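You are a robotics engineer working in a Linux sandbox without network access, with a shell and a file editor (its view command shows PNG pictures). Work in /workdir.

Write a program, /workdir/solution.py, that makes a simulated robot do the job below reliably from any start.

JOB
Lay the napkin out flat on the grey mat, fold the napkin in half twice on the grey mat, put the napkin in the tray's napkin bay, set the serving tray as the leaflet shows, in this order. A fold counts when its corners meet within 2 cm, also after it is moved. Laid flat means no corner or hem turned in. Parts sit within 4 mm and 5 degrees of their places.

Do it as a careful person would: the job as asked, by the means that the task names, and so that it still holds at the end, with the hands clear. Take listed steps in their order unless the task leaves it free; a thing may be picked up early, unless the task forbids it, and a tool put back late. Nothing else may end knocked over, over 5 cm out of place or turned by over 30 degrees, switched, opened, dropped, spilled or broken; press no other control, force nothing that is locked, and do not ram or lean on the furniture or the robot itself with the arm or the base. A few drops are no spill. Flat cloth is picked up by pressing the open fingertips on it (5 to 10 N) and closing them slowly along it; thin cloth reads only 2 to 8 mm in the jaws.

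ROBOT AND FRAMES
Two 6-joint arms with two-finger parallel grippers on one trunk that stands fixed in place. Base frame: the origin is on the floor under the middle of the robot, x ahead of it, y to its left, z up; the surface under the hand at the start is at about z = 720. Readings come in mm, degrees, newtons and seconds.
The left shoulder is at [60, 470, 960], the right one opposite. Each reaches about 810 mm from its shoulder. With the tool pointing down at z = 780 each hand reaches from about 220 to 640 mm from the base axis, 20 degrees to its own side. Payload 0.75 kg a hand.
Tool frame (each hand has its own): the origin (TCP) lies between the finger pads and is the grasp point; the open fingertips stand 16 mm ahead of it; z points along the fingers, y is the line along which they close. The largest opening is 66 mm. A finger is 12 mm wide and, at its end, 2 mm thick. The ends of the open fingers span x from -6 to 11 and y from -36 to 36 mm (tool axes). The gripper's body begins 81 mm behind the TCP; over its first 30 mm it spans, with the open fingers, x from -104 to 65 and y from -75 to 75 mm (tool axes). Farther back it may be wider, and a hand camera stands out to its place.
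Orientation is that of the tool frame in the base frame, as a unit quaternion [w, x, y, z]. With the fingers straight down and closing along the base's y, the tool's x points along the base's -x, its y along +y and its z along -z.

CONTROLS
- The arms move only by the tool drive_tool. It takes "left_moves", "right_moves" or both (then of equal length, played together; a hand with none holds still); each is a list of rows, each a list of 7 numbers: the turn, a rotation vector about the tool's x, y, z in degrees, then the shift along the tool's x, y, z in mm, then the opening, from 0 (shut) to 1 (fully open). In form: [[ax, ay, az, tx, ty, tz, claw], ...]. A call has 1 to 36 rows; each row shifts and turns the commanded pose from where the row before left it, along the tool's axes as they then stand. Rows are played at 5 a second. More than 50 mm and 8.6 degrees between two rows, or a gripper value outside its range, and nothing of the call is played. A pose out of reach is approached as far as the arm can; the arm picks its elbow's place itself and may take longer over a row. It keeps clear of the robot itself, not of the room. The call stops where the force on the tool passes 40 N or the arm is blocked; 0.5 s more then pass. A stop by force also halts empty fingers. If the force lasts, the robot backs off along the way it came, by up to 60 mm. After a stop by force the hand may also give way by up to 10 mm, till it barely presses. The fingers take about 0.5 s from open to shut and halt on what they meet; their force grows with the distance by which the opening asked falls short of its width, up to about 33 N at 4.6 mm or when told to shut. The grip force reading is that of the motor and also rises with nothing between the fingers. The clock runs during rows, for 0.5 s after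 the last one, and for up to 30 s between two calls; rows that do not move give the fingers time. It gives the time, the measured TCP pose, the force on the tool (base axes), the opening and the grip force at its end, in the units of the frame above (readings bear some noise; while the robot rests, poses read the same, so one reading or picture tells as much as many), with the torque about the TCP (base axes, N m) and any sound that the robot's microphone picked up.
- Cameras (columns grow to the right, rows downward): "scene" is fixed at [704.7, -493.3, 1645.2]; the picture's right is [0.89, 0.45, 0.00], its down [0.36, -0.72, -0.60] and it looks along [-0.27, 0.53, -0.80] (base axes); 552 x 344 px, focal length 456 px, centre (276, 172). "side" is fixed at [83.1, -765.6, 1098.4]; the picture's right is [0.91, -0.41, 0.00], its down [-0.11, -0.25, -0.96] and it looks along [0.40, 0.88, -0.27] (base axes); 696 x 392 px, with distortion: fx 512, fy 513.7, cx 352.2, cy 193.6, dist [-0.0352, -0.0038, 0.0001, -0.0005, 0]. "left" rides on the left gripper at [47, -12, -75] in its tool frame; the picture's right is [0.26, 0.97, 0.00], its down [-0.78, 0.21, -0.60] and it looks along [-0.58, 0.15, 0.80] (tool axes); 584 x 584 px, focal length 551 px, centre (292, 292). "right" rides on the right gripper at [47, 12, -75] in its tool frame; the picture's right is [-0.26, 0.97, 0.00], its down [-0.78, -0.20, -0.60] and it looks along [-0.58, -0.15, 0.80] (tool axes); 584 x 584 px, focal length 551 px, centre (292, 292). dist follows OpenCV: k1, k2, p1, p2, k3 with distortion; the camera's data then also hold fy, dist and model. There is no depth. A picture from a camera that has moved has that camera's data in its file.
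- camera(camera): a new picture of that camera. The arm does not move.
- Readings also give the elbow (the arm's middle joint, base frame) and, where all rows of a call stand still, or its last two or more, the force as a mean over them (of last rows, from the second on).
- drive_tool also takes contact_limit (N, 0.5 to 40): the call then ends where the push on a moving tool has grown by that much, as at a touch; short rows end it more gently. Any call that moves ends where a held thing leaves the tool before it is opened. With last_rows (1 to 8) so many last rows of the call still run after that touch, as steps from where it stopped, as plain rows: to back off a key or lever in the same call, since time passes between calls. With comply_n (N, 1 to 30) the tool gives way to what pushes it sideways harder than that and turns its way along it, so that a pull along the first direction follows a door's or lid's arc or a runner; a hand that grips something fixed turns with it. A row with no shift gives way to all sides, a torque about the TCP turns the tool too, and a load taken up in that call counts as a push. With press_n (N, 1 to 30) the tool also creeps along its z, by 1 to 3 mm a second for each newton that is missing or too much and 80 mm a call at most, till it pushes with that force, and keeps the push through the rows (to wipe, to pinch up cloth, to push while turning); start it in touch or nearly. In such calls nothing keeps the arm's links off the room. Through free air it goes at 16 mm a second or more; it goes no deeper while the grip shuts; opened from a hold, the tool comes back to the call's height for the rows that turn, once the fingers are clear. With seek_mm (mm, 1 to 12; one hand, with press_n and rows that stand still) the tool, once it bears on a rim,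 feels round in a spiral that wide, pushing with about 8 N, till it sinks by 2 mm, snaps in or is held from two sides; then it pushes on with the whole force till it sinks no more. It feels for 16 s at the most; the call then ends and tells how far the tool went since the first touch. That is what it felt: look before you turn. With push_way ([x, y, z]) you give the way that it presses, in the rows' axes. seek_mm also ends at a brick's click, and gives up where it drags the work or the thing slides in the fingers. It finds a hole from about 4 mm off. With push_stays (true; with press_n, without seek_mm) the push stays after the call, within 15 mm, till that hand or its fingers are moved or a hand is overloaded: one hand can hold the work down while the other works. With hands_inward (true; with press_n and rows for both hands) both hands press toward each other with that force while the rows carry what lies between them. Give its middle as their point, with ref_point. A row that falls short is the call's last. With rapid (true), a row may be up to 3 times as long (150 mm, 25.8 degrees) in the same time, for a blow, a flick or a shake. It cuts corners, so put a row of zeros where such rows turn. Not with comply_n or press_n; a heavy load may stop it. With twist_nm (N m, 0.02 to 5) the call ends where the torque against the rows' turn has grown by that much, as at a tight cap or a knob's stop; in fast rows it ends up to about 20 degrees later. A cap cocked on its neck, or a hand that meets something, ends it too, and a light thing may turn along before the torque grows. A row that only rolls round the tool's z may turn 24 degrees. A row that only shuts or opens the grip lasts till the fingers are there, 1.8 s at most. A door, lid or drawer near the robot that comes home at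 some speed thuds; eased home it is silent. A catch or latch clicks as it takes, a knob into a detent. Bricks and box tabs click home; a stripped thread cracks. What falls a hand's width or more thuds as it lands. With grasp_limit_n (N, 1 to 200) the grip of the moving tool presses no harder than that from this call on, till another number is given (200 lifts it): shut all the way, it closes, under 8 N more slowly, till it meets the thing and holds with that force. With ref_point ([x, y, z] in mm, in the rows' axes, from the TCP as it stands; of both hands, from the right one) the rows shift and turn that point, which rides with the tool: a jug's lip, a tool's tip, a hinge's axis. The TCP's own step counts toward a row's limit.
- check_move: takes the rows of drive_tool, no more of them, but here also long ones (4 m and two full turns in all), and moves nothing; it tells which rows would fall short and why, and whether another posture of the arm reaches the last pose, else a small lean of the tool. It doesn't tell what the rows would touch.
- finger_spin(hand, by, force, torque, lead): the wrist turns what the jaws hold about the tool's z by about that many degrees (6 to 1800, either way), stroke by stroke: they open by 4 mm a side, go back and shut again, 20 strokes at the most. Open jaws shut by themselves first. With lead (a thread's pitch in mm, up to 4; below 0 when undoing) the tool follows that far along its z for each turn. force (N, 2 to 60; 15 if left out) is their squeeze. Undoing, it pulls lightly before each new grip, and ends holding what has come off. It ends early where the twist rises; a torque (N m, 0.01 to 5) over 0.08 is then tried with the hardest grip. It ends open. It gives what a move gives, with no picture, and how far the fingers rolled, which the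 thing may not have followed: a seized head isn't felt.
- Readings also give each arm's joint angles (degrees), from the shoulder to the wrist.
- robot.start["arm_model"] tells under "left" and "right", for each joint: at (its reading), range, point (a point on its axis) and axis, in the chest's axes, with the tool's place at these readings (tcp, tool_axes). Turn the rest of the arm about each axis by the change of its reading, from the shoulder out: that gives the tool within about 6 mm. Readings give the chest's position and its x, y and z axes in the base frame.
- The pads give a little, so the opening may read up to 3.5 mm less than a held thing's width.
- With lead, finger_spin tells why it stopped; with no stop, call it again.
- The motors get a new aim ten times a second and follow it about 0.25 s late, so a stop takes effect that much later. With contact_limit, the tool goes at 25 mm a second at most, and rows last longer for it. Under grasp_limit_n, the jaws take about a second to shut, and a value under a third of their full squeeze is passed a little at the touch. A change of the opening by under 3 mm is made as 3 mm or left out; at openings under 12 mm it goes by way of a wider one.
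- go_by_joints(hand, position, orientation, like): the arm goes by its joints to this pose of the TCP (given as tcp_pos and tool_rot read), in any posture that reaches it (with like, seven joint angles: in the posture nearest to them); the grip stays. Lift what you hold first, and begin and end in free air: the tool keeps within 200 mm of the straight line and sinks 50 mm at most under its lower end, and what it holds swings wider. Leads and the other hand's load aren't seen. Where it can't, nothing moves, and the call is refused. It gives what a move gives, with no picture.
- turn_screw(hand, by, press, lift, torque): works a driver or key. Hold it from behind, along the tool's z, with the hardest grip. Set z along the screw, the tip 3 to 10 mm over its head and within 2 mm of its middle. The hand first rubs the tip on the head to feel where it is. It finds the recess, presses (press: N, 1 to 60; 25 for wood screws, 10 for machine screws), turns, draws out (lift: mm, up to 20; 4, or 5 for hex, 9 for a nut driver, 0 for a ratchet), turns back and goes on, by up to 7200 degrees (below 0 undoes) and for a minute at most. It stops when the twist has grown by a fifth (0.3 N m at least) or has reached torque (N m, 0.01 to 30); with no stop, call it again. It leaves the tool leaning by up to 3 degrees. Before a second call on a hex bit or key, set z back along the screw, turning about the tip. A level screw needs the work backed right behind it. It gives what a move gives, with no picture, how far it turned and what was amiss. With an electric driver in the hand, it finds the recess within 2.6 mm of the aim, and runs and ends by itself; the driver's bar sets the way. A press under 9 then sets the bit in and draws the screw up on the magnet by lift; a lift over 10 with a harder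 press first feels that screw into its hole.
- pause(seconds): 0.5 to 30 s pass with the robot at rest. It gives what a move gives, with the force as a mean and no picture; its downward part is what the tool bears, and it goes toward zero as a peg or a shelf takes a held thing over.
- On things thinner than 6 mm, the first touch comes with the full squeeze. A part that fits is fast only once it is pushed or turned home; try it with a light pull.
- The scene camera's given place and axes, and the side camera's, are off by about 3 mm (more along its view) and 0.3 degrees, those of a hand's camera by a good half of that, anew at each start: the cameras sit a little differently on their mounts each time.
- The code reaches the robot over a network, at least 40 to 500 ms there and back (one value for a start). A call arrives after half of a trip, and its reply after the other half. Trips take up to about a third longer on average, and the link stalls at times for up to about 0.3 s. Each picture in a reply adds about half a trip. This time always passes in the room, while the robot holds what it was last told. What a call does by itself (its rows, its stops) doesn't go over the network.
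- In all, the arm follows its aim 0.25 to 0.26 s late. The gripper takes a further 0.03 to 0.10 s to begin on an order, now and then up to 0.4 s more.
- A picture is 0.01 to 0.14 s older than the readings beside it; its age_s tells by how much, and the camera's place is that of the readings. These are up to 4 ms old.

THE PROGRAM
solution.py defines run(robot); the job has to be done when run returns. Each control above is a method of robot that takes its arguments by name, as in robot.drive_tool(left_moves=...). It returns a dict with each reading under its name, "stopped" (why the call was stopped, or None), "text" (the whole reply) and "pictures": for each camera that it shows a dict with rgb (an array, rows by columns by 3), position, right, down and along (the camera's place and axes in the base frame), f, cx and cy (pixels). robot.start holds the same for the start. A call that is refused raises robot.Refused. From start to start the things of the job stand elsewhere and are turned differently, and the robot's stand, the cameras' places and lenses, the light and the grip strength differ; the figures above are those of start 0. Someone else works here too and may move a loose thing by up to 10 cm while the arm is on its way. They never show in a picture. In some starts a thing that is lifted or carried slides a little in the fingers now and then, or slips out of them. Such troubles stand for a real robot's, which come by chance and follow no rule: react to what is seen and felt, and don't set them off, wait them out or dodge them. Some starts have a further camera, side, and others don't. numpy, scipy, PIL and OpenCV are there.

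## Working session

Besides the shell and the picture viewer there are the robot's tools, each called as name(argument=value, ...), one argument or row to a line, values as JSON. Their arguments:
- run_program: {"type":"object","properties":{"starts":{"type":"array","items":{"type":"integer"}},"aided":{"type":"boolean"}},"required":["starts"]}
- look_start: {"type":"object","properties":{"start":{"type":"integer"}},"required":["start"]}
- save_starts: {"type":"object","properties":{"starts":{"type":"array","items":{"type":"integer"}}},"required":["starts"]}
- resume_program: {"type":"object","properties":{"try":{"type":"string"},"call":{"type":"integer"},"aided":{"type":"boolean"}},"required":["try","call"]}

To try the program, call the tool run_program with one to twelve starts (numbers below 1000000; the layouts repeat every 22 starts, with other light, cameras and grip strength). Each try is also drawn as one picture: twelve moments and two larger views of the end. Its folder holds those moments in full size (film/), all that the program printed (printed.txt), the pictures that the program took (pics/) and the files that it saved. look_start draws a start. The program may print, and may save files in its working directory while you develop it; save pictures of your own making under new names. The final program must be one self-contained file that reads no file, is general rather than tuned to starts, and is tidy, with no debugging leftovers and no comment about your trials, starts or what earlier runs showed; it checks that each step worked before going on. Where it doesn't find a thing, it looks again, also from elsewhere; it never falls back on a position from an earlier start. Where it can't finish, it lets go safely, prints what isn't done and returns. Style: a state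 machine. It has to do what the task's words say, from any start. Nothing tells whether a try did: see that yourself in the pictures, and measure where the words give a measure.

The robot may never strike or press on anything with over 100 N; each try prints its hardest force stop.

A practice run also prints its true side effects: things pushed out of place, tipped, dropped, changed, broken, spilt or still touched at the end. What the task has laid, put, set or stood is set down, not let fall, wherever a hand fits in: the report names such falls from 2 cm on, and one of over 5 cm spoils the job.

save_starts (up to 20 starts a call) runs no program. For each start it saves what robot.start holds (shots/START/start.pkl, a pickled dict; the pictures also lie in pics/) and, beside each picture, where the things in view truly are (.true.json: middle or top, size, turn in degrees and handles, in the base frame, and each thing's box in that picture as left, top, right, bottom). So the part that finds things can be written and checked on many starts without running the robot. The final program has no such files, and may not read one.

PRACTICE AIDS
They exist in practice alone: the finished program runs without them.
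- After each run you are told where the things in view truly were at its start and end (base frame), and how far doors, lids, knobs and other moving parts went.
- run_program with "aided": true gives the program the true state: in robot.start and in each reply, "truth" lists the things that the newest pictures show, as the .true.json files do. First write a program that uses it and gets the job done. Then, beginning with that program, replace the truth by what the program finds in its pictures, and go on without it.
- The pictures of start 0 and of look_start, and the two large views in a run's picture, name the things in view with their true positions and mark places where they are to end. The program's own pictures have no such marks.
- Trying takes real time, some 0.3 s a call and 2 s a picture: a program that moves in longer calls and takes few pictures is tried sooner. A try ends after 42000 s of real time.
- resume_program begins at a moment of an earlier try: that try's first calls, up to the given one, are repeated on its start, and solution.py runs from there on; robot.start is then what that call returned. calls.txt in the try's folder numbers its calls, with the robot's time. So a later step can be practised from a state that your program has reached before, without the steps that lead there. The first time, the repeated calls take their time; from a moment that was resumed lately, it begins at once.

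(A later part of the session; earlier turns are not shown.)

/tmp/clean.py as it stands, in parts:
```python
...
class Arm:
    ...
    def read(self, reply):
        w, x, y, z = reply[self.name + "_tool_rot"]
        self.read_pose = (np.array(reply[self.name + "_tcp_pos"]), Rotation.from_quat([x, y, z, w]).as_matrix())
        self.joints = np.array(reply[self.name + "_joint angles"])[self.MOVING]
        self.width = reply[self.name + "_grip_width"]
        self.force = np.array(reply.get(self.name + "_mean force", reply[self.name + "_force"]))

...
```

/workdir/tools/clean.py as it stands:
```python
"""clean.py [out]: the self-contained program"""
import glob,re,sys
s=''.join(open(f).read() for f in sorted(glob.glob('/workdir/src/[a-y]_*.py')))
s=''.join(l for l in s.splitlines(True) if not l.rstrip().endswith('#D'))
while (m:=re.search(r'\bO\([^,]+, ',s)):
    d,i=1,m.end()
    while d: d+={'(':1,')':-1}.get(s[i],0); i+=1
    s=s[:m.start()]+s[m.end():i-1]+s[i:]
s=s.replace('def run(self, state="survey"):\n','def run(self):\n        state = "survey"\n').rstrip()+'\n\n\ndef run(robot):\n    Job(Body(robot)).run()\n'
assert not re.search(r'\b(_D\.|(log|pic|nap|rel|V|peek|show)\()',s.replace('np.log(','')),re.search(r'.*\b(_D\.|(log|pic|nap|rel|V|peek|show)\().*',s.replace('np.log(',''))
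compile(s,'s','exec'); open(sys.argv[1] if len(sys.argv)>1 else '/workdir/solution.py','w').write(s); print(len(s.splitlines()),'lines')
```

```bash
cd /workdir && for f in a_core b_calib c_plan d_cloth_sight e_part_sight f_cloth g_parts h_job; do diff -u src_229/$f.py src/$f.py; done | head -700
```

```text
--- src_229/a_core.py	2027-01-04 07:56:09.407064913 +0000
+++ src/a_core.py	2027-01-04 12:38:03.094393484 +0000
@@ -145,6 +145,15 @@
             raise Trouble(f"the {self.name} hand cannot reach {np.round(p)}")
         return q
 
+    def eased(self, p, R):
+        """The axes R, leaning out a little more where the arm would otherwise be at full stretch."""
+        out = np.cross(heading(self.azimuth(p)), UP)
+        for axes in (turn(out * lean) @ R for lean in np.arange(0, 8.1, 0.5)):
+            q = self.solve(p, axes)
+            if q is not None and q[2] > 23:
+                return axes
+        return R
+
     def reaches(self, p, R, spare=1.0):
         q, margin = self.solve(p, R), spare * np.array([2, 2, 2, 5, 5, 5])
         if q is None or not 23 + margin[2] < q[2] < 155 - margin[2]:
@@ -157,6 +166,7 @@
 
     def line(self, first, p, R):
         """Joint angles that take the TCP straight from a posture to a pose, without swinging the wrist over."""
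+        R = self.eased(p, R)
         last = self.solve(p, R)
         if last is None:
             raise Trouble(f"the {self.name} hand cannot reach {np.round(p)}")
@@ -531,7 +541,7 @@
         play = arm.play(last)
         sag = arm.lag - play * pulled
         for (p, R), opening in zip(poses, openings or [arm.opening] * len(poses)):
-            q = arm.posture(p, R)
+            q = arm.posture(p, arm.eased(p, R))
             moved = np.abs(q - last) > 0.12
             pulled, last = np.where(moved, np.sign(q - last), pulled), np.where(moved, q, last)
             arm.lag = sag + play * pulled
--- src_229/d_cloth_sight.py	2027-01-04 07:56:09.407101753 +0000
+++ src/d_cloth_sight.py	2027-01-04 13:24:17.915623124 +0000
@@ -195,11 +195,6 @@
         place = at((np.min(near @ hems.T, 0) - CELL / 2) @ hems, self.level)
         return place, hems, norm(self.outline - place).min()
 
-    def has_like_hems(self, corner, hems):
-        """Whether both hems of a corner run along stripes of the same colour."""
-        first, second = self.stripes(corner + hems.sum(0) * 46, bearing(-hems), 44)
-        return abs(np.angle(first / second)) < 1.1
-
     def corners(self):
         """What corner() tells, for all four in the order of the frame's."""
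         return [np.array(values) for values in zip(*[self.corner(self.frame.yaw + angle) for angle in (-135, -45, 45, 135)])]
--- src_229/f_cloth.py	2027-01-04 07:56:09.407175994 +0000
+++ src/f_cloth.py	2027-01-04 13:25:05.641665551 +0000
@@ -4,7 +4,11 @@
 
 CLOTH = TABLE + 1       # where the fingertips meet flat cloth
 ANY_ROLL = (0, 90, -90, 155, -155)
-PATIENCE = 4800.0       # after so many seconds the napkin is not taken up anew
+PATIENCE = 5400.0       # after so many seconds the napkin is not taken up anew
+
+# Ways to lay the doubled napkin down: azimuth from the right shoulder, height, and slack between the hands.
+STRAIGHT_GLIDE = (72, 315, 8), (68.5, 265, 8), (61, 140, 8), (57, 45, 36)
+TAUT_GLIDE = (72, 305, 8), (69.3, 240, 8), (62.4, 218, 8), (58.8, 140, 8), (56.5, 45, 36)
 
 
 class NapkinSteps:
@@ -82,7 +86,7 @@
         spot = self.missed = at(spot, floor + 1)
         yaw = left.standing_yaw(spot, left.handy(spot, bearing(spot - middle), 50))
         body.pinch(left, spot, left.standing(spot, yaw), 40 if floor > TABLE else 58, within=5)
-        self.missed, self.wanted = np.zeros(3), None
+        self.missed, self.wanted, self.hold = np.zeros(3), None, "corner" if napkin.share > 0.9 else "heap"
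         body.go(left, left.aim(at(spot, TABLE + 120), 15), left.aim(at(middle, TABLE + 450), 60))
         self.napkin_place = np.array([360.0, 100.0, TABLE])
         return "take_hem"
@@ -128,6 +132,7 @@
                    taker: [taker.aim(low + [0, -20 * side, 40], 110), taker.aim(high, 90)]})
         body.grip(holder, JAW)
         body.go(holder, holder.aim(holder.place + [-30, 100 * side, -60], 50))
+        self.hold = "tip"
         return "take_hem"
 
     def close_on(self, arm, grip, R, way):
@@ -155,16 +160,17 @@
             hanging = self.look_round(right, left.place, 980, 290)
         except Trouble:
             hanging = None
-        if not hanging or left.place[2] - hanging.tip[2] < 1.17 * NAPKIN:
+        if not hanging or left.place[2] - hanging.tip[2] < (1.05 if self.hold == "corner" else 1.17) * NAPKIN:
             return "hang_up"
         middle, half = hanging.section(48)
-        options = []
+        # The farther from the corner it is taken, the farther apart the other two come to lie.
+        options, share = [], 0.62 if self.visits["take_neighbour"] else 0.5
         for hem in (middle + half, middle - half):
             for off in range(-40, 41, 10):
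                 for lean in (115, 100, 85, 70):
                     yaw = bearing(middle - hem) + off
                     R = facing(yaw, lean)
-                    grip = hanging.tip + (hem - hanging.tip) * 0.5 + R[:, 2] * 4
+                    grip = hanging.tip + (hem - hanging.tip) * share + R[:, 2] * 4
                     if right.reaches(grip, R) and right.reaches(grip - R[:, 2] * 70, R):
                         awkward = max(0, abs(wrap(yaw - right.azimuth(grip) - 10)) - 30)
                         options.append((abs(off) + 0.5 * (115 - lean) + 0.6 * awkward, grip, R))
@@ -184,7 +190,7 @@
         lefts = [left.aim(low + (chord - 15) * unit([0.1, 0.4, 0.9]), 80),
                  left.aim(low + [0, 40, 10] + (chord - 15) * unit([0.2, 0.9, 0.5]), 50, -50)]
         rights = [right.rolled(low, 130, -80), right.rolled(low + [0, 40, 10], 110, -90)]
-        for azimuth, height, slack in ((72, 315, 8), (68.5, 265, 8), (61, 140, 8), (57, 45, 36)):
+        for azimuth, height, slack in STRAIGHT_GLIDE if self.hold == "heap" else TAUT_GLIDE:
             way = heading(azimuth)
             lefts.append(left.aim(at(right.shoulder + way * (radius + chord - slack), TABLE + height), 0, azimuth - 180))
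             rights.append(right.rolled(at(right.shoulder + way * radius, TABLE + max(height, 180)), 70, -90))
@@ -199,38 +205,23 @@
         body.go(left, left.aim(left.place + [0, 30, 120]))
         return "take_neighbour"
 
-    def lifts_one_layer(self, spot, yaw, within):
-        """Pinch the cloth at a spot with the left hand, and lift it if it is a single layer."""
-        body, left = self.body, self.left
+    def take_neighbour(self):
+        """Take the bare corner with the left hand, by its free hem and just clear of what is turned in."""
+        body, left, tips = self.body, self.left, self.right.tips
+        napkin = self.look_down(tips + heading(self.bare_side - 63) * 240, 400, beyond=np.inf)
+        corner, hems, cut = napkin.corner(self.bare_side)
+        held, free = hems[np.argsort(hems @ (corner - tips))]
+        log('   corner', corner, 'cut', round(cut), 'apart', round(norm(corner - tips)))  #D
+        spot = napkin.outline[norm(napkin.outline - corner - free * (1.4 * cut + 26)).argmin()] + held * 13
         if self.tray.margin(spot) > -32:
-            return False
-        try:
-            body.pinch(left, spot, left.standing(spot, yaw), 40, within=within)
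-        except Trouble:
-            return False
+            raise Trouble("the neighbouring corner lies too close to the tray")
+        body.pinch(left, spot, left.standing(spot, bearing(held)), 40, within=4)
         if left.width > 2.7:
             body.let_go(left)
-            return False
-        body.go(left, left.aim(left.place + 80 * UP + 20 * heading(yaw), 0, yaw), speed=120)
-        return True
-
-    def take_neighbour(self):
-        """Take the bare corner with the left hand; where it is turned in or lies on another, take the very edge of a hem beside it."""
-        left, tips = self.left, self.right.tips
-        for attempt in range(3):
-            napkin = self.look_down(tips + heading(self.bare_side - 63) * 240, 400, beyond=np.inf)
-            corner, hems, cut = napkin.corner(self.bare_side)
-            held, free = hems[np.argsort(hems @ (corner - tips))]
-            log('   corner', corner, 'cut', round(cut), 'apart', round(norm(corner - tips)))  #D
-            bare = cut < 12.5 and 0.55 < norm(tips - corner) / NAPKIN < 1.1 and held @ unit(at(tips - corner, 0)) > 0.9
-            along, inward = (held, free) if attempt == 1 + bare else (free, held)
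-            inset, within = (13, 4) if bare and not attempt else (4, 1.6)
-            spot = napkin.outline[norm(napkin.outline - corner - along * (1.4 * cut + 26)).argmin()] + inward * inset
-            if self.lifts_one_layer(spot, bearing(held) if along is free else left.standing_yaw(spot, bearing(free)), within):
-                # The cloth folds truer when a corner with like hems is the right hand's.
-                suits = bare and along is free and (self.visits["take_neighbour"] > 2 or not napkin.has_like_hems(corner, hems))
-                return "lay_flat" if suits else "swap_diagonal"
-        raise Trouble("no neighbouring corner lies bare")
+            raise Trouble("the neighbouring corners lie on each other")
+        body.go(left, left.aim(left.place + 80 * UP + 20 * held, 0, bearing(held)), speed=120)
+        beside = cut < 36 and 0.55 < norm(tips - corner) / NAPKIN < 1.1 and held @ unit(at(tips - corner, 0)) > 0.9
+        return "lay_flat" if beside else "swap_diagonal"
 
     def swap_diagonal(self):
         """Let the napkin hang from the corner that the left hand has just taken."""
@@ -536,7 +527,7 @@
 
     def check_gap(self, gap, spare=0.0):
         """The corners must meet with a margin for what is not seen; the margin is given up as time runs on."""
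-        if gap > O(_D.state, np.interp(self.body.time, (0.6 * PATIENCE, PATIENCE), (17, 21)) + spare):
+        if gap > O(_D.state, np.interp(self.body.time / PATIENCE, (0.6, 0.95, 1), (17, 20, 24)) + spare):
             raise Trouble(f"the corners of the fold lie {gap:.0f} mm apart")
 
     def hidden_lack(self, frame):
@@ -697,12 +688,13 @@
             self.park(self.right)
         body, left, frame, bay = self.body, self.left, self.square.frame, self.bay
         edge, way = frame.place(-frame.size[0] / 2, 0, self.level), heading(frame.yaw)
-        back = max(22 - 8 * self.visits["stow"], 0)
-        if self.loop > 3.5 and self.visits["stow"] < 4:
-            body.scoop(left, edge - 0.5 * UP, way, 18, 55, back)
+        tries = self.visits["stow"]
+        back = np.interp(tries, (1, 3, 6), (14, 10, 0))
+        if tries < (4 if self.loop > 3.5 else 3):
+            body.scoop(left, edge + (1.5 - 3 * tries) * UP, way, 18, 55, back)
             body.check_grip(left, 1.6, -way * 25)
         else:
-            self.take_edge(at(edge, CLOTH), way, 12, 14, 50, 1.6, 0.8 * back)
+            self.take_edge(at(edge, CLOTH), way, 12, 14, 50, 1.6, back)
         nap('pinched3'); rel('pinched', way); pic(body, left, 'gripped')  #D
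         ys = np.arange(min(bay.own(edge)[1] - 60, 250), -91, -5)
         last = ys[norm((bay.place(0, ys) - left.shoulder)[:, :2]) < 672][-1]
--- src_229/g_parts.py	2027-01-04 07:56:09.407139754 +0000
+++ src/g_parts.py	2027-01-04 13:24:17.915117653 +0000
@@ -108,8 +108,9 @@
         """Look over the table beside the tray for the parts that are not in it yet."""
         self.see_tray()
         loose = [part for part in self.parts if not part.seated]
+        trusting = self.visits["find_parts"] % 4      # now and then a part that seems to stick askew is sought elsewhere too
         for part in loose[:]:
-            if part.setter and (not part.is_cap or part.seat.seated) and (self.verify(part) or part.foot is not None):
+            if part.setter and (not part.is_cap or part.seat.seated) and (self.verify(part) or trusting and part.foot is not None):
                 loose.remove(part)
         right, views, edge = self.right, [], self.tray.middle[1] - 135
         spots = [(320, -60), (540, -40), (560, -160), (420, -220), (320, -160), (430, 20), (480, -300), (400, 300), (280, 80), (540, 150)]
@@ -162,7 +163,8 @@
                 p = part.held_at(foot, R)
                 if arm.reaches(p, R, 1.3) and arm.reaches(p - R[:, 2] * 55, R) and arm.reaches(p - 8 * UP, R, 0.3):
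                     room = self.room(np.array([p + hand @ R.T - R[:, 2] * back for back in (0, 28, 55)]), part, foot[0])
-                    cost = 0.15 * abs(roll) + 2 * max(0, 12 - room) + max(0, push - arm.strength(p, R))
+                    stretched = not arm.reaches(p + 8 * heading(arm.azimuth(p)) + 40 * UP, R, 0.3)
+                    cost = 0.15 * abs(roll) + 2 * max(0, 12 - room) + max(0, push - arm.strength(p, R)) + 6 * stretched
                     if room > 1 and (lean not in found or cost < found[lean][0]):
                         found[lean] = cost, roll
         return found
@@ -328,19 +330,19 @@
 
     def take_part(self):
         body, part, (arm, way) = self.body, self.part, self.move
-        R, least, part.setter = way[0][1], 0.85 if part.shape is STOPPER else 0.5 if part.setter else 0.65, None
+        R, askew = way[0][1], norm((part.foot - self.home(part))[:2]) < 25
         log(*getattr(_D, 'move', ''))  #D
         self.park(body.other(arm))
         self.travel(arm, (part.held_at(part.foot, R) - R[:, 2] * 55, R, JAW))
         _D.tag = 'part!'  #D
-        foot, share = part.shape.fit(body.view(arm), part.foot, 16)
+        foot, share = part.shape.fit(body.view(arm), part.foot, 16, level=askew and part.is_cap)
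         log('   part', foot - part.foot, round(share, 2), off(part, foot))  #D
-        if share < least or abs(foot[2] - part.foot[2]) > 13:
+        if share < (0.5 if askew else 0.85 if part.shape is STOPPER else 0.65) or abs(foot[2] - part.foot[2]) > 13:
             raise Trouble(f"the {part.name} is not where it was")
         part.foot = foot
         self.close_on_part(part.held_at(foot, R), R)
         p, R = arm.pose
-        self.in_hand, self.upright = (foot - p) @ R * [1, 0, 1], UP @ R
+        self.in_hand, self.upright, part.setter = (foot - p) @ R * [1, 0, 1], UP @ R, None
         return "carry_part"
 
     def carry_part(self):
@@ -424,14 +426,20 @@
         return "find_parts"
 
     def verify(self, part):
-        """Look whether the part sits upright in its place; a vessel that sticks there askew is noted to be taken out."""
+        """Look whether the part sits upright in its place; if it sticks there askew, it is noted to be taken out."""
         (arm, height), home = part.setter, self.home(part)
         view = self.look_closely(arm, home + part.height * UP)
         foot, share = part.shape.fit(view, at(home, height), 14)
         log('   verify', part.name, foot - home, 'proud', round(foot[2] - height, 1), round(share, 2), seat_error(part))  #D
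         share *= norm((foot - home)[:2]) < 16
-        part.seated = share > (0.85 if part.is_cap else 0.78) and foot[2] - height < 8
-        part.foot = at(foot, home[2]) if part.seated else foot if share > 0.55 and not part.is_cap else None
+        there, askew = share > 0.55, foot
+        if part.is_cap:
+            # The rims of a vessel show whole only while nothing covers it.
+            vessel, shown = part.seat.shape.fit(view, part.seat.foot + (height - home[2]) * UP, 14)
+            there, askew = shown < 0.87, at(home, height + 4)
+            log('   vessel', vessel - part.seat.foot, round(shown, 2))  #D
+        part.seated = there and share > {LID: 0.85, STOPPER: 0.82}.get(part.shape, 0.78) and foot[2] - height < 8
+        part.foot = at(foot, home[2]) if part.seated else askew if there else None
         return part.seated
 
     def check_part(self):
```

```bash
cd /workdir && python3 tools/clean.py && python3 -m pyflakes solution.py 2>&1 | head; python3 -c "import ast;ast.parse(open('/workdir/solution.py').read())"; wc solution.py; grep -n "self.hold\b" solution.py; grep -n "def fit" -A22 solution.py | sed -n 1,90p; grep -n "def scoop" -A32 solution.py; grep -n "has_like_hems\|lifts_one_layer\|#D\|O(" solution.py
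```

```text
2500 lines
python3.13: No module named pyflakes
  2500  17178 136888 solution.py
1335:        self.missed, self.wanted, self.hold = np.zeros(3), None, "corner" if napkin.share > 0.9 else "heap"
1380:        self.hold = "tip"
1405:        if not hanging or left.place[2] - hanging.tip[2] < (1.05 if self.hold == "corner" else 1.17) * NAPKIN:
1434:        for azimuth, height, slack in STRAIGHT_GLIDE if self.hold == "heap" else TAUT_GLIDE:
1160:    def fit(self, view, foot, span=12.0, level=False):
1161-        """Where it stands, up to span from foot, and the share of its edges that the view shows there."""
1162-        for step, count, depths in ((2.0, int(span / 2), 0), (0.9, 3, 3), (0.35, 3, 3), (0.35, 1, 2))[:2 if level else 4]:
1163-            depths = 0 if level else depths
1164-            shifts = np.mgrid[-count:count + 1, -count:count + 1, -depths:depths + 1].reshape(3, -1).T
1165-            ray = unit(foot + self.profile[:, 1].mean() * UP - view.eye)
1166-            foot, share = self.best(view, foot + step * shifts @ np.array([[1, 0, 0], [0, 1, 0], 2.5 * ray]), step)
1167-        return foot, share
1168-
1169-    def agree(self, views, foot):
1170-        """Where the nearest views that have all of it in sight put it on the table, and how much of it they show."""
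1171-        bounds = foot + np.concatenate([self.circle(radius + 4, height) for radius, height in self.profile])
1172-        views = [view for view in views if sample(view.free(), view.project(bounds), 0).mean() > 0.9]
1173-        views.sort(key=lambda view: norm(view.eye - foot))
1174-        fits = [self.fit(view, foot, 6 + 0.18 * self.height, level=True) for view in views[:2]]
1175-        feet, shares = zip(*fits or [(foot, 0)])
1176-        return np.mean(feet, 0), np.mean(shares) - 0.03 * norm(feet[0] - feet[-1]) - 0.1 * (len(fits) < 2)
1177-
1178-
1179-POT = Shape([(21, 0), (22, 2), (22, 46)], rims=[(22, 46), (17.8, 46)], bands=[(22, 37), (22, 17)])
1180-CRUET = Shape([(21, 0), (22, 2), (22, 58), (12, 76)], [(12, 72), (12, 95)], rims=[(12, 95), (8, 95)], bands=[(22, 40), (22, 16)])
1181-LID = Shape([(21.8, 7.2), (21.8, 9), (20.5, 10.3)])
1182-STOPPER = Shape([(11.3, 11.7), (11.3, 22.5), (9, 25.5)])
--
2180:        def fits(spot, R):
2181-            p = spot - R[:, 2] * (TIP - 5)
2182-            return (all(arm.reaches(p + away, R) for away in (0 * UP, 50 * UP, -55 * R[:, 2]))
2183-                    and self.room(np.array([p + hand @ R.T - R[:, 2] * back for back in (0, 28, 55)]), self.part, spot[0], 10) > -1)
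2184-
2185-        along = arm.azimuth(middle) if on_head else bearing(down)
2186-        grasps = [(abs(bank) + 0.1 * abs(lean - 15), turn(down * bank) @ facing(yaw, lean))
2187-                  for yaw in (along, along + 180) for lean in (-32, -15, 0, 25, 48) for bank in (0, -12, 12, -20, 20)]
2188-        spots = sorted(self.free_spots(self.part), key=lambda spot: norm(spot[:2] - [430, 240 * arm.side]))[:18:3]
2189-        standing, lying = (17 if self.part.is_cap else 30) * UP, self.part.shape.radius * UP
2190-        for cost, R in (grasp for grasp in grasps if fits(middle, grasp[1])):
2191-            for spot in spots:
2192-                if on_head:
2193-                    ends = [(100, spot + lying, turn(0, 0, yaw) @ turn(R[:, 1] * pitch) @ R)
2194-                            for yaw in range(-180, 180, 30) for pitch in (70, -70)]
2195-                else:
2196-                    ends = [(0.1 * abs(yaw), spot + standing, turn(0, 0, yaw) @ upward @ R) for yaw in range(-180, 180, 30)]
2197-                    ends += [(100, spot + lying, turn(0, 0, arm.azimuth(spot) + off - along) @ R) for off in (25, 70, -60)]
2198-                yield from ((cost + more, arm, R, goal, last) for more, goal, last in ends if fits(goal, last))
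2199-
2200-    def right_part(self):
2201-        """Take a part that lies on its side across its width, and stand it on its foot."""
2202-        middle, ways = self.toppled[0], [way for arm in self.body.arms for way in self.righting(arm, *self.toppled)]
643:    def scoop(self, arm, edge, way, depth, slant, back=0.0):
644-        """Slip the lower of the slanted fingers that way under a raised edge, and close on it, drawing back meanwhile."""
645-        R, gape = facing(bearing(way) - 90, 0, slant), 54
646-        p = edge + R[:, 1] * gape / 2 - R[:, 2] * TIP
647-        self.go(arm, (p - way * 10 + 70 * UP, R, gape), speed=180)
648-        self.hover(arm, p - way * 10 + 14 * UP, R)
649-        self.trace(arm, [(p - way * 8 + rise * UP, R) for rise in (8, 3, 1)])
650-        self.trace(arm, [(p + way * run, R) for run in np.linspace(-6, depth, 5)])
651-        for _ in range(3):
652-            if (arm.place - p) @ way > depth - 6:
653-                break
654-            self.trace(arm, [(at(p + way * depth, min(arm.place[2] + 0.5, p[2] + 2)), R)])
655-        if back:
656-            runs, openings = np.interp(range(8), (0, 1, 7), (2, 3, back)), [gape, gape, 46, 38, 30, 22, 14, 0]
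657-            self.trace(arm, [(arm.place - way * run + 2 * UP, R) for run in runs], openings=openings)
658-        else:
659-            self.grip(arm, 0, 4)
660-
661-    def wipe(self, arm, flap, way, before):
662-        """Pin cloth with one fingertip some way before a flap, and sweep the other through the flap, close over the cloth."""
663-        R = arm.standing(flap + way * 10, arm.standing_yaw(flap + way * 10, bearing(way) + 90))
664-        way = R[:, 1] * np.sign(R[:, 1] @ way)
665-        tilt = turn(np.cross(way, UP) * 5)
666-        R, line = tilt @ R, tilt @ way
667-        spot = self.touch(arm, flap - way * before + line * 7, R, 14, within=4) - line * 7
668-        self.bear(arm, [(spot + line * width / 2, R, width) for width in np.linspace(14, JAW, 8)], 3)
669-        self.go(arm, (arm.place + 70 * UP, None, None))
670-
671-    def slide(self, arm, spot, goal, turned=0.0):
672-        """Press the open fingertips on cloth and take it along to the goal, turning with it."""
673-        goal = goal + unit(at(goal - spot, 0)) * 8      # the soft joints stop short by so much
674-        yaw = arm.azimuth((spot + goal) / 2)
675-        first, last = arm.standing(spot, yaw - turned / 2), arm.standing(goal, yaw + turned / 2)
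```

```bash
cd /workdir && cat src/h_job.py; sed -n 675,760p src/f_cloth.py
```

```text
# ------------------------------------------------------------------ the job

# For each pair of survey pictures and each hand: place, lean and yaw.
SURVEY = [(((300, 330, 1080), -10, -30), ((230, -280, 1050), -5, 10)),
          (((250, 170, 1060), 0, 10), ((330, -330, 1020), -15, 60)),
          (((430, 330, 980), -15, -95), ((260, -170, 940), 5, -20)),
          (((330, 110, 940), 15, -40), ((470, -330, 960), 0, 110)),
          (((300, 420, 1150), -15, -5), ((300, -40, 1030), 5, 20)),
          (((480, 380, 1200), -25, 100), ((380, -60, 930), 25, 70)),
          (((400, 30, 960), 20, 0), ((300, -400, 1000), 0, 30)),
          (((480, 120, 1000), 10, -130), ((380, -330, 900), 15, 40))]

# Where the job goes on after a trouble in each state.
FALLBACK = dict(survey="survey", find_napkin="find_napkin", lift_napkin="find_napkin", hang_up="find_napkin",
                pass_tip="take_hem", take_hem="take_hem", lay_double="take_hem", take_neighbour="take_hem",
                swap_diagonal="take_hem", lay_flat="take_hem",
                spread="lift_napkin", mark_hem="spread", hand_over_hem="spread", pinch_hem="spread", fold_first="spread",
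                settle_strip="lift_napkin", check_strip="lift_napkin", take_end="settle_strip", fold_second="settle_strip",
                check_square="lift_napkin", open_flap="check_square", stow="check_square", check_bay="lift_napkin",
                find_parts="find_parts", choose_way="find_parts", aim_at_seat="find_parts", take_part="find_parts",
                carry_part="put_back", seat_part="put_back", stand_part="put_back", put_back="find_parts",
                right_part="find_parts", check_part="find_parts", press_cap="find_parts", check_tray="find_parts")
# How often these states are tried, and what comes then.
TRIES = dict(hang_up=(8, "lift_napkin"), take_hem=(12, "lift_napkin"), spread=(3, "lift_napkin"), settle_strip=(7, "lift_napkin"),
             check_square=(7, "lift_napkin"), survey=(4, "finish"), find_napkin=(4, "finish"), find_parts=(14, "finish"))
MOST_TROUBLES = 90


class Job(NapkinSteps, TraySteps):
    """The state machine."""

    def __init__(self, body):
        self.body, self.left, self.right = body, body.left, body.right
        self.tray = self.mat = self.napkin_place = None
        self.napkin_yaw, self.red_hems, self.turned_round = 0.0, {}, False
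        self.troubles, self.fallback, self.visits = 0, "survey", Counter()
        self.missed, self.wanted = np.zeros(3), None
        self.stowed, self.parts = False, all_parts()

    @property
    def bay(self):
        return Frame(self.tray.place(-40, 0), self.tray.yaw, (232, 250))

    def survey(self):
        """Look at the table from many sides, calibrate the arms by it and find the tray and the mat."""
        body, views = self.body, []
        for left, right in SURVEY:
            body.go_both([self.left.aim(*left, JAW)], [self.right.aim(*right, JAW)], speed=240)
            views += [body.view(arm) for arm in body.arms]
        miss, rays = calibrate(body.arms, views)
        if miss > 0.6 or min(rays) < 100:
            raise Trouble("the hands' pictures do not fit together")
        self.tray = find_tray(views)
        self.mat = find_mat(views, self.tray)
        self.napkin_place = Lying(views, TABLE + 25).frame.middle
        body.move({arm: [arm.aim((490, 190 * arm.side, 960), 20)] for arm in body.arms})
        for arm in body.arms:
            body.feel_friction(arm)
        return "lift_napkin"

    def free_hands(self, keeper=None):
        """Set down what the hands hold, but for the keeper, and raise them."""
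        body = self.body
        for arm in body.arms:
            if arm is keeper:
                continue
            if arm.holds and not keeper:
                out = at(arm.place - arm.shoulder, 0)
                spot = arm.shoulder + unit(out) * min(norm(out), 710)
                if arm.place[2] > TABLE + 250:
                    spot = arm.within_reach(420, 700 if arm is self.right else 400)
                body.go(arm, (at(spot, min(arm.place[2], TABLE + 60)), None, None), speed=130)
            body.grip(arm, JAW, 2)
            body.go(arm, arm.aim(at(arm.place + [0, 60 * arm.side, 0], max(arm.place[2], TABLE + 200)), 40))

    def recover(self):
        """Make ready for the state that follows a trouble."""
        holder = next((arm for arm in self.body.arms if arm.holds), None)
        if self.fallback == "put_back" and self.part.is_in(self.move[0]):
            return self.fallback
        if self.fallback in ("find_parts", "put_back"):
            for arm in self.body.arms:
                if arm.opening == 0:
                    self.body.grip(arm, min(arm.width + 14, JAW), 2)
            return "find_parts"
        if self.fallback == "take_hem" and holder:
            self.free_hands(holder)
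            if holder.place[2] < TABLE + 500:
                nearer = holder.place + unit(at(holder.shoulder - holder.place, 0)) * 90
                self.body.go(holder, holder.aim(at(nearer, TABLE + 540), 80))
            return self.fallback
        self.free_hands()
        return "lift_napkin" if self.fallback == "take_hem" else self.fallback

    def finish(self):
        """Take the hands clear and tell what is not done."""
        for arm in self.body.arms:
            with suppress(Trouble, self.body.robot.Refused):
                if arm.holds:
                    self.free_hands()
                self.park(arm)
        if not self.stowed:
            print("Not done: the napkin does not lie folded in its bay.")
        for part in self.parts:
            if not part.seated:
                print(f"Not done: the {part.name} is not in its place.")

    def run(self, state="survey"):
        while state != "finish" and self.troubles < MOST_TROUBLES:
            _D.state = state; _D.tag = ''; save_state(self, state); log(f'== {state} t={_D.now} real={time.time() - _D.t0:.0f}')  #D
            if state == O('until', None) and _D.calls > _D.begun: return  #D
            self.visits[state] += 1
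            most, then = TRIES.get(state, (np.inf, None))
            if self.visits[state] > most:
                log('!!', state, 'too often')  #D
                self.troubles, self.fallback, state = self.troubles + 1, then, "recover"
            try:
                state = getattr(self, state)()
            except (Trouble, self.body.robot.Refused, ValueError, IndexError) as trouble:
                # The last two come of a picture in which too little of what is sought shows.
                if not isinstance(trouble, Trouble): log(traceback.format_exc())  #D
                print(f"{self.body.time:.0f} s, {state}: {trouble}")
                log('!!', state, trouble)  #D
                self.troubles, self.fallback, state = self.troubles + 1, FALLBACK.get(state, self.fallback), "recover"
        self.finish()
        arc = np.array([10, 6, 0.45 * norm((last - first)[:2]), 0, 0])
        keys = [first + (last - first) * (1 - np.cos(angle)) / 2 + arc * np.sin(angle) for angle in np.linspace(0, np.pi, 13)[1:]]
        for stretch in (keys[:-2], keys[-2:]):
            body.trace(left, [left.poised(place(*key[:3]), facing(frame.yaw - 90 + key[3], 0, key[4]))[:2] for key in stretch])
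        pic(body, left, 'opened'); log('   arc', round(arc[2]), 'end', left.tips - place(*last[:3]))  #D
        nap('laid3')  #D
        body.let_go(left, heading(frame.yaw + 90) * 25)
        return "check_square"

    def stow(self):
        """Take the folded napkin by its fold and draw it over the tray's rim into the bay, as far as the hand reaches."""
        if self.visits["stow"] == 1:
            self.see_tray()
            self.park(self.right)
        body, left, frame, bay = self.body, self.left, self.square.frame, self.bay
        edge, way = frame.place(-frame.size[0] / 2, 0, self.level), heading(frame.yaw)
        tries = self.visits["stow"]
        back = np.interp(tries, (1, 3, 6), (14, 10, 0))
        if tries < (4 if self.loop > 3.5 else 3):
            body.scoop(left, edge + (1.5 - 3 * tries) * UP, way, 18, 55, back)
            body.check_grip(left, 1.6, -way * 25)
        else:
            self.take_edge(at(edge, CLOTH), way, 12, 14, 50, 1.6, back)
        nap('pinched3'); rel('pinched', way); pic(body, left, 'gripped')  #D
        ys = np.arange(min(bay.own(edge)[1] - 60, 250), -91, -5)
        last = ys[norm((bay.place(0, ys) - left.shoulder)[:, :2]) < 672][-1]
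        stops = [left.poised(at(edge - way * 10, TABLE + 55), facing(frame.yaw - 90, 0, 30))]
        stops += [left.poised(bay.place(0, y, TABLE + height), facing(bay.yaw, 0, 25))
                  for y, height in ((ys[0], 62), (135, 68), ((135 + last) / 2, 58), (last, 24))]
        body.go(left, *stops, speed=90)
        nap('in')  #D
        body.let_go(left)
        self.napkin_place, self.napkin_yaw, self.nudges = bay.place(0, last + 85), bay.yaw + 90, 0
        return "check_bay"

    def check_bay(self):
        """Slide the napkin until it lies wholly in the bay."""
        body, bay = self.body, self.bay
        frame, _ = self.look_at_square(BAY_FLOOR)
        log('   bay margin', round(bay.margin(self.square.outline).min()), bay.own(frame.middle), round(frame.yaw - 90 - bay.yaw))  #D
        if bay.margin(self.square.outline).min() > 3 or self.nudges > 3:
            self.check_gap(self.corner_gap())
            self.stowed = True
            return "find_parts"
        way = bay.middle - frame.middle
        spot = frame.middle + unit(way) * 52 + (BAY_FLOOR + 2 - TABLE) * UP
        arm, self.nudges = self.nearest_arm(spot + way), self.nudges + 1
        body.go(body.other(arm), self.rest(body.other(arm)), speed=230)
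        body.slide(arm, spot, spot + way)
        body.go(arm, self.rest(arm), speed=230)
        return "check_bay"
```

```bash
cd /workdir && grep -n "def home" -A12 solution.py; grep -n "def choose_way" -A42 solution.py; grep -n "def find_parts" -A40 solution.py; grep -n "visits" solution.py; grep -n "def swap_diagonal" -A14 solution.py; cp solution.py var/final_232.py; rm -rf src_232; cp -r src src_232
```

```text
2064:    def home(self, part):
2065-        """Where its foot is when it sits in its place."""
2066-        if part.is_cap:
2067-            return part.seat.foot + (part.seat.height - part.depth) * UP
2068-        return self.tray.place(WELLS_X, part.seat, TRAY_TOP - part.depth)
2069-
2070-    def stances(self, arm, part, foot, push=8):
2071-        """For each lean at which the hand can be at the part standing at foot: the cost and roll of its best way."""
2072-        found, hand = {}, hand_points(min(part.width + 18, JAW) if foot[2] < TABLE + 4 else part.width + 9)
2073-        for lean in range(-35, 56, 5) if norm((foot - arm.shoulder)[:2]) < 775 else ():
2074-            for roll in sorted(range(-160, 161, 20), key=abs):
2075-                if lean in found and found[lean][0] < 0.15 * abs(roll):
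2076-                    break
2144:    def choose_way(self):
2145-        """Choose what to do next: all the vessels come first, then their caps."""
2146-        loose = [part for part in self.parts if not part.seated]
2147-        self.part = next((part for part in self.parts if part.seated and not part.pressed), None)
2148-        if self.part or not loose:
2149-            return "press_cap" if self.part else "check_tray"
2150-        part = self.part = next((part for part in loose if part.lies), loose[0])
2151-        if part.lies or part.shape is STOPPER and part.foot is not None and part.foot[2] < TABLE + 10:
2152-            self.toppled = self.see_toppled(part)
2153-            if self.toppled[1] is not None:
2154-                return "right_part"
2155-        for stretch in (715, 775):
2156-            for part in loose:
2157-                state = part.is_cap == loose[0].is_cap and part.foot is not None and self.plan_move(part, stretch)
2158-                if state:
2159-                    return state
2160-        raise Trouble(f"the {loose[0].name} is not seen standing where a hand can fetch it")
2161-
2162-    def see_toppled(self, part):
2163-        """Look from close above at a part that may lie on its side: where it is to be held, and the way to its foot or None."""
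2164-        arm = self.nearest_arm(part.foot)
2165-        self.park(self.body.other(arm))
2166-        self.travel(arm, arm.overlooking(part.foot, 280, ANY_ROLL))
2167-        view = self.body.view(arm)
2168-        if part.is_cap:
2169-            return stopper_pose(view, part.foot)
2170-        score, middle, way = find_lying([view], part.colour, part.shape, part.foot[2],
2171-                                        lambda points, _: norm((points - part.foot)[..., :2]) < 40)
2172-        if score < 0.45:
2173-            raise Trouble(f"the {part.name} is not where it was")
2174-        return middle, way
2175-
2176-    def righting(self, arm, middle, down):
2177-        """Ways to take the lying part and stand it up, or else to lay it down more handily: cost, arm, first axes, goal, last axes."""
2178-        hand, upward, on_head = hand_points(self.part.width + 18), turn(np.cross(UP, down) * 80), down[2] > 0.5
2179-
2180-        def fits(spot, R):
2181-            p = spot - R[:, 2] * (TIP - 5)
2182-            return (all(arm.reaches(p + away, R) for away in (0 * UP, 50 * UP, -55 * R[:, 2]))
2183-                    and self.room(np.array([p + hand @ R.T - R[:, 2] * back for back in (0, 28, 55)]), self.part, spot[0], 10) > -1)
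2184-
2185-        along = arm.azimuth(middle) if on_head else bearing(down)
2186-        grasps = [(abs(bank) + 0.1 * abs(lean - 15), turn(down * bank) @ facing(yaw, lean))
2025:    def find_parts(self):
2026-        """Look over the table beside the tray for the parts that are not in it yet."""
2027-        self.see_tray()
2028-        loose = [part for part in self.parts if not part.seated]
2029-        trusting = self.visits["find_parts"] % 4      # now and then a part that seems to stick askew is sought elsewhere too
2030-        for part in loose[:]:
2031-            if part.setter and (not part.is_cap or part.seat.seated) and (self.verify(part) or trusting and part.foot is not None):
2032-                loose.remove(part)
2033-        right, views, edge = self.right, [], self.tray.middle[1] - 135
2034-        spots = [(320, -60), (540, -40), (560, -160), (420, -220), (320, -160), (430, 20), (480, -300), (400, 300), (280, 80), (540, 150)]
2035-        self.park(self.left)
2036-        for count, (x, y) in enumerate(spots, 1):
2037-            self.travel(right, right.overlooking(np.array([x, edge + y, TABLE]), 450))
2038-            views.append(self.body.view(right))
2039-            if count in (5, 7, 10) and self.place_parts(loose, views, (TABLE, TRAY_TOP, BAY_FLOOR + 6) if count == 10 else (TABLE,)):
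2040-                break
2041-        return "choose_way"
2042-
2043-    def place_parts(self, loose, views, levels):
2044-        """Give each of the loose parts its place by the views; returns whether they show them all."""
2045-        taken = [part.foot for part in self.parts if part not in loose]
2046-
2047-        def allowed(points, level):
2048-            on = self.tray.margin(points) < -8 if level == TABLE else self.tray.margin(points) > 0
2049-            return np.all([on] + [norm((points - foot)[..., :2]) > 31 for foot in taken], 0)
2050-
2051-        for part in sorted(loose, key=lambda part: (CRUET, LID, POT, STOPPER).index(part.shape)):
2052-            found = [(*part.shape.agree(views, foot), score) for level in levels
2053-                     for score, foot in find_standing(views, part.colour, part.shape, level, allowed) if score > 0.3]
2054-            foot, share, _ = max(found, key=lambda option: option[1] + option[2], default=(None, 0, 0))
2055-            part.foot, part.lies = foot if share > 0.6 else None, False
2056-            if part.foot is None and not part.is_cap:
2057-                found = [find_lying(views, part.colour, part.shape, level, allowed) for level in levels]
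2058-                score, middle, _ = max(found, key=lambda option: option[0])
2059-                if score > 0.5:
2060-                    part.foot, part.lies = middle - part.shape.radius * UP, True
2061-            taken += [] if part.foot is None else [part.foot]
2062-        return all(part.foot is not None for part in loose)
2063-
2064-    def home(self, part):
2065-        """Where its foot is when it sits in its place."""
1318:        self.visits.clear()
1409:        options, share = [], 0.62 if self.visits["take_neighbour"] else 0.5
1769:            if width + 0.5 * layers.bare[0] < 174 and self.visits["check_strip"] < 4:
1809:        if left.width < 1.65 and self.visits["fold_second"] < 3:
1863:        self.check_gap(self.corner_gap(fresh=not self.visits["stow"]), spare=2)
1885:        if self.visits["stow"] == 1:
1890:        tries = self.visits["stow"]
2029:        trusting = self.visits["find_parts"] % 4      # now and then a part that seems to stick askew is sought elsewhere too
2411:        self.troubles, self.fallback, self.visits = 0, "survey", Counter()
2486:            self.visits[state] += 1
2488:            if self.visits[state] > most:
1465:    def swap_diagonal(self):
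1466-        """Let the napkin hang from the corner that the left hand has just taken."""
1467-        body, left, right = self.body, self.left, self.right
1468-        body.grip(right, JAW, 2)
1469-        body.go_both([left.aim(at(left.place, TABLE + 480), 60)], [self.rest(right)])
1470-        return "take_hem"
1471-
1472-    def lay_flat(self):
1473-        """Hold the napkin up by two neighbouring corners and draw it down toward the robot."""
1474-        body, left, right = self.body, self.left, self.right
1475-        far, near = right.within_reach(min(645, self.mat.middle[0] + 150), 768), right.within_reach(312, 686)
1476-        back = unit(at(far - near, 0))
1477-        across = np.cross(UP, back)
1478-
1479-        def pair(p, lean, roll, drop=0.0):
```

run_program(
  starts=[1012,1013,1014,1015,1016,1017,1018,1019,1020,1021,1022,1023],
)

```text
start 1012: the program ran to its end; ended at 1150 s after 648 calls; force stops 0; side effects: none; picture: runs/232_start1012/film.png
truly, at the start (base frame, mm): napkin middle [333.0, 119.0, 747.0], its own corners [[267.0, 235.0, 727.0], [263.0, 62.0, 727.0], [325.0, 111.0, 797.0], [442.0, 194.0, 727.0]], 21% lying open; grey mat top [468.0, 520.0, 720.0], turned -90.0 degrees; serving tray middle [363.0, 120.0, 730.0], turned -102.0 degrees; oil cruet middle [547.0, -129.0, 767.0], turned -163.0 degrees; yellow stopper middle [545.0, -200.0, 733.0], turned -137.0 degrees; salt pot middle [290.0, -90.0, 743.0], turned 93.0 degrees; blue lid middle [442.0, -228.0, 732.0], turned -61.0 degrees; oregano pot middle [417.0, -126.0, 743.0], turned -5.0 degrees; green lid middle [299.0, -188.0, 732.0], turned -81.0 degrees; pepper pot middle [219.0, -120.0, 743.0], turned 157.0 degrees; black lid middle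 [228.0, -198.0, 732.0], turned -110.0 degrees; caper jar middle [393.0, -375.0, 753.0], turned -90.0 degrees; olive oil tin middle [262.0, -375.0, 740.0], turned 0.0 degrees; sea salt box middle [483.0, -370.0, 740.0], turned -86.0 degrees; tray leaflet middle [732.0, -8.0, 853.0], turned -90.0 degrees
truly, at the end (base frame, mm): napkin middle [326.0, 128.0, 728.0], its own corners [[433.0, 203.0, 727.0], [425.0, 198.0, 727.0], [430.0, 199.0, 733.0], [427.0, 205.0, 728.0]], 26% lying open; grey mat top [468.0, 520.0, 720.0], turned -90.0 degrees; tray's napkin bay top [322.0, 128.0, 726.0], turned -102.0 degrees; serving tray middle [361.0, 119.0, 730.0], turned -102.0 degrees; oil cruet middle [505.0, 185.0, 773.0], turned -96.0 degrees; yellow stopper middle [505.0, 185.0, 822.0], turned 96.0 degrees; salt pot middle [491.0, 123.0, 749.0], turned 101.0 degrees; blue lid middle [492.0, 123.0, 777.0], turned 22.0 degrees; oregano pot middle [476.0, 62.0, 749.0], turned 3.0 degrees; green lid middle [476.0, 61.0, 777.0], turned -39.0 degrees; pepper pot middle [464.0, 0.0, 749.0], turned 61.0 degrees; black lid middle [464.0, -1.0, 777.0], turned -89.0 degrees; caper jar middle [393.0, -375.0, 753.0], turned -90.0 degrees; olive oil tin middle [262.0, -375.0, 740.0], turned 0.0 degrees; brown carton left wall middle [318.0, -540.0, 728.0], turned to 2.0 degrees (shut 90.0, open 0.0); brown carton left bottom flap middle [235.0, -540.0, 728.0], turned to 0.0 degrees (shut 90.0, open 0.0)
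truly, parts that move: brown carton left bottom flap turns from 90 (shut) to 0 (open) degrees: 0 at the start, 0 to 0 on the way, 0 at the end; brown carton left wall turns from 90 (shut) to 0 (open) degrees: 2 at the start, 2 to 2 on the way, 2 at the end; brown carton left top flap turns from 90 (shut) to 0 (open) degrees: 0 at the start, 0 to 0 on the way, 0 at the end
981 s, take_part: the fingers did not get the black lid

start 1013: the program ran to its end; ended at 2632 s after 1510 calls; force stops 0; side effects: none; picture: runs/232_start1013/film.png
truly, at the start (base frame, mm): napkin middle [408.0, -8.0, 747.0], its own corners [[329.0, 100.0, 727.0], [344.0, -72.0, 727.0], [401.0, -17.0, 797.0], [508.0, 79.0, 727.0]], 22% lying open; grey mat top [518.0, 370.0, 720.0], turned -90.0 degrees; serving tray middle [437.0, -3.0, 730.0], turned -96.0 degrees; oil cruet middle [522.0, -204.0, 767.0], turned -63.0 degrees; yellow stopper middle [449.0, -365.0, 733.0], turned 148.0 degrees; salt pot middle [429.0, -223.0, 743.0], turned -86.0 degrees; blue lid middle [502.0, -304.0, 732.0], turned -116.0 degrees; oregano pot middle [614.0, -255.0, 743.0], turned 167.0 degrees; green lid middle [365.0, -326.0, 732.0], turned -75.0 degrees; pepper pot middle [268.0, -273.0, 743.0], turned -67.0 degrees; black lid middle [283.0, -357.0, 732.0], turned -69.0 degrees; caper jar middle [443.0, -525.0, 753.0], turned -90.0 degrees; sea salt box middle [533.0, -520.0, 740.0], turned -86.0 degrees; olive oil tin middle [312.0, -525.0, 740.0], turned 0.0 degrees; shipping label middle [593.0, -645.0, 795.0], turned -90.0 degrees; tray leaflet middle [768.0, -94.0, 853.0], turned -90.0 degrees
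truly, at the end (base frame, mm): napkin middle [411.0, -19.0, 730.0], its own corners [[511.0, 58.0, 727.0], [510.0, 66.0, 727.0], [511.0, 52.0, 731.0], [511.0, 57.0, 728.0]], 25% lying open; grey mat top [518.0, 370.0, 720.0], turned -90.0 degrees; tray's napkin bay top [398.0, 2.0, 726.0], turned -96.0 degrees; serving tray middle [438.0, -2.0, 730.0], turned -96.0 degrees; oil cruet middle [573.0, 80.0, 773.0], turned 33.0 degrees; yellow stopper middle [573.0, 80.0, 822.0], turned -128.0 degrees; salt pot middle [567.0, 18.0, 749.0], turned -78.0 degrees; blue lid middle [567.0, 18.0, 777.0], turned -96.0 degrees; oregano pot middle [561.0, -45.0, 749.0], turned 167.0 degrees; green lid middle [561.0, -45.0, 777.0], turned -59.0 degrees; pepper pot middle [554.0, -110.0, 749.0], turned -157.0 degrees; black lid middle [555.0, -110.0, 777.0], turned -43.0 degrees; olive oil tin middle [312.0, -525.0, 740.0], turned 0.0 degrees; caper jar middle [443.0, -525.0, 753.0], turned -90.0 degrees; sea salt box middle [533.0, -520.0, 740.0], turned -86.0 degrees; brown carton left bottom flap middle [285.0, -690.0, 728.0], turned to 0.0 degrees (shut 90.0, open 0.0)
truly, parts that move: brown carton left bottom flap turns from 90 (shut) to 0 (open) degrees: 0 at the start, 0 to 0 on the way, 0 at the end; brown carton left wall turns from 90 (shut) to 0 (open) degrees: 2 at the start, 2 to 2 on the way, 2 at the end; brown carton left top flap turns from 90 (shut) to 0 (open) degrees: 0 at the start, 0 to 0 on the way, 0 at the end
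503 s, stow: the fingers did not get hold of the cloth
541 s, stow: the fingers did not get hold of the cloth
641 s, check_bay: the corners of the fold lie 84 mm apart
1069 s, spread: the napkin does not lie open
1387 s, fold_first: stopped in row 5 (left hand): the held thing left the tool; the commanded pose is now the measured one
1405 s, spread: the napkin does not lie open
1667 s, take_neighbour: the fingers did not get hold of the cloth
1729 s, take_hem: the fingers missed the hanging napkin
2163 s, stow: the fingers did not get hold of the cloth

start 1014: the program ran to its end; ended at 967 s after 600 calls; force stops 0; side effects: none; picture: runs/232_start1014/film.png
truly, at the start (base frame, mm): napkin middle [377.0, 9.0, 747.0], its own corners [[279.0, 99.0, 727.0], [327.0, -67.0, 727.0], [372.0, -1.0, 797.0], [459.0, 113.0, 727.0]], 21% lying open; grey mat top [518.0, 370.0, 720.0], turned -90.0 degrees; serving tray middle [405.0, 19.0, 730.0], turned -85.0 degrees; oil cruet middle [614.0, -340.0, 767.0], turned 10.0 degrees; yellow stopper middle [484.0, -372.0, 733.0], turned -84.0 degrees; salt pot middle [437.0, -308.0, 743.0], turned -108.0 degrees; blue lid middle [602.0, -227.0, 732.0], turned 139.0 degrees; oregano pot middle [411.0, -233.0, 743.0], turned -101.0 degrees; green lid middle [367.0, -326.0, 732.0], turned -93.0 degrees; pepper pot middle [277.0, -239.0, 743.0], turned -108.0 degrees; black lid middle [281.0, -336.0, 732.0], turned 110.0 degrees; caper jar middle [443.0, -525.0, 753.0], turned -90.0 degrees
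truly, at the end (base frame, mm): napkin middle [364.0, 22.0, 728.0], its own corners [[452.0, 112.0, 728.0], [450.0, 112.0, 727.0], [449.0, 109.0, 735.0], [448.0, 119.0, 727.0]], 26% lying open; grey mat top [518.0, 370.0, 720.0], turned -90.0 degrees; serving tray middle [405.0, 17.0, 730.0], turned -85.0 degrees; oil cruet middle [524.0, 123.0, 773.0], turned 77.0 degrees; yellow stopper middle [524.0, 123.0, 822.0], turned 4.0 degrees; salt pot middle [528.0, 61.0, 749.0], turned -85.0 degrees; blue lid middle [528.0, 61.0, 777.0], turned 161.0 degrees; oregano pot middle [532.0, -4.0, 749.0], turned -90.0 degrees; green lid middle [533.0, -3.0, 777.0], turned -74.0 degrees; pepper pot middle [538.0, -67.0, 749.0], turned -95.0 degrees; black lid middle [537.0, -67.0, 777.0], turned 138.0 degrees; olive oil tin middle [312.0, -525.0, 740.0], turned 0.0 degrees; caper jar middle [443.0, -525.0, 753.0], turned -90.0 degrees; sea salt box middle [533.0, -520.0, 740.0], turned -86.0 degrees; brown carton left bottom flap middle [285.0, -690.0, 728.0], turned to 0.0 degrees (shut 90.0, open 0.0); brown carton left wall middle [368.0, -690.0, 728.0], turned to 2.0 degrees (shut 90.0, open 0.0)
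truly, parts that move: brown carton left bottom flap turns from 90 (shut) to 0 (open) degrees: 0 at the start, 0 to 0 on the way, 0 at the end; brown carton left wall turns from 90 (shut) to 0 (open) degrees: 2 at the start, 2 to 2 on the way, 2 at the end

start 1015: the program ran to its end; ended at 2463 s after 1498 calls; force stops 1, the hardest at 47 N; side effects: none; picture: runs/232_start1015/film.png
truly, at the start (base frame, mm): napkin middle [459.0, -84.0, 747.0], its own corners [[380.0, 24.0, 727.0], [396.0, -148.0, 727.0], [452.0, -93.0, 797.0], [559.0, 3.0, 727.0]], 21% lying open; grey mat top [568.0, 320.0, 720.0], turned -90.0 degrees; tray's napkin bay top [449.0, -75.0, 726.0], turned -96.0 degrees; serving tray middle [489.0, -79.0, 730.0], turned -96.0 degrees; oil cruet middle [654.0, -321.0, 767.0], turned 137.0 degrees; yellow stopper middle [579.0, -371.0, 733.0], turned 22.0 degrees; salt pot middle [600.0, -454.0, 743.0], turned -26.0 degrees; blue lid middle [311.0, -444.0, 732.0], turned -86.0 degrees; oregano pot middle [477.0, -413.0, 743.0], turned -38.0 degrees; green lid middle [394.0, -305.0, 732.0], turned 136.0 degrees; pepper pot middle [315.0, -332.0, 743.0], turned -85.0 degrees; black lid middle [547.0, -305.0, 732.0], turned 19.0 degrees
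truly, at the end (base frame, mm): napkin middle [458.0, -72.0, 730.0], its own corners [[573.0, -12.0, 730.0], [575.0, -9.0, 727.0], [558.0, -21.0, 731.0], [561.0, -12.0, 727.0]], 25% lying open; grey mat top [568.0, 320.0, 720.0], turned -90.0 degrees; tray's napkin bay top [451.0, -73.0, 726.0], turned -96.0 degrees; serving tray middle [491.0, -77.0, 730.0], turned -96.0 degrees; oil cruet middle [626.0, 6.0, 773.0], turned -85.0 degrees; yellow stopper middle [626.0, 6.0, 822.0], turned -160.0 degrees; salt pot middle [619.0, -55.0, 749.0], turned 10.0 degrees; blue lid middle [619.0, -55.0, 777.0], turned -135.0 degrees; oregano pot middle [613.0, -120.0, 749.0], turned -13.0 degrees; green lid middle [613.0, -120.0, 777.0], turned 142.0 degrees; pepper pot middle [606.0, -184.0, 749.0], turned -87.0 degrees; black lid middle [606.0, -184.0, 777.0], turned 19.0 degrees; olive oil tin middle [362.0, -575.0, 740.0], turned 0.0 degrees; caper jar middle [493.0, -575.0, 753.0], turned -90.0 degrees; sea salt box middle [583.0, -570.0, 740.0], turned -86.0 degrees
truly, parts that move: brown carton left wall turns from 90 (shut) to 0 (open) degrees: 2 at the start, 2 to 2 on the way, 2 at the end
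510 s, check_square: the corners of the fold lie 48 mm apart
605 s, take_neighbour: the fingers did not get hold of the cloth
953 s, spread: the napkin does not lie flat
1430 s, spread: the napkin does not lie flat
2315 s, take_part: the fingers did not get the black lid

start 1016: the program ran to its end; ended at 5963 s after 2893 calls; force stops 0; side effects: none; picture: runs/232_start1016/film.png
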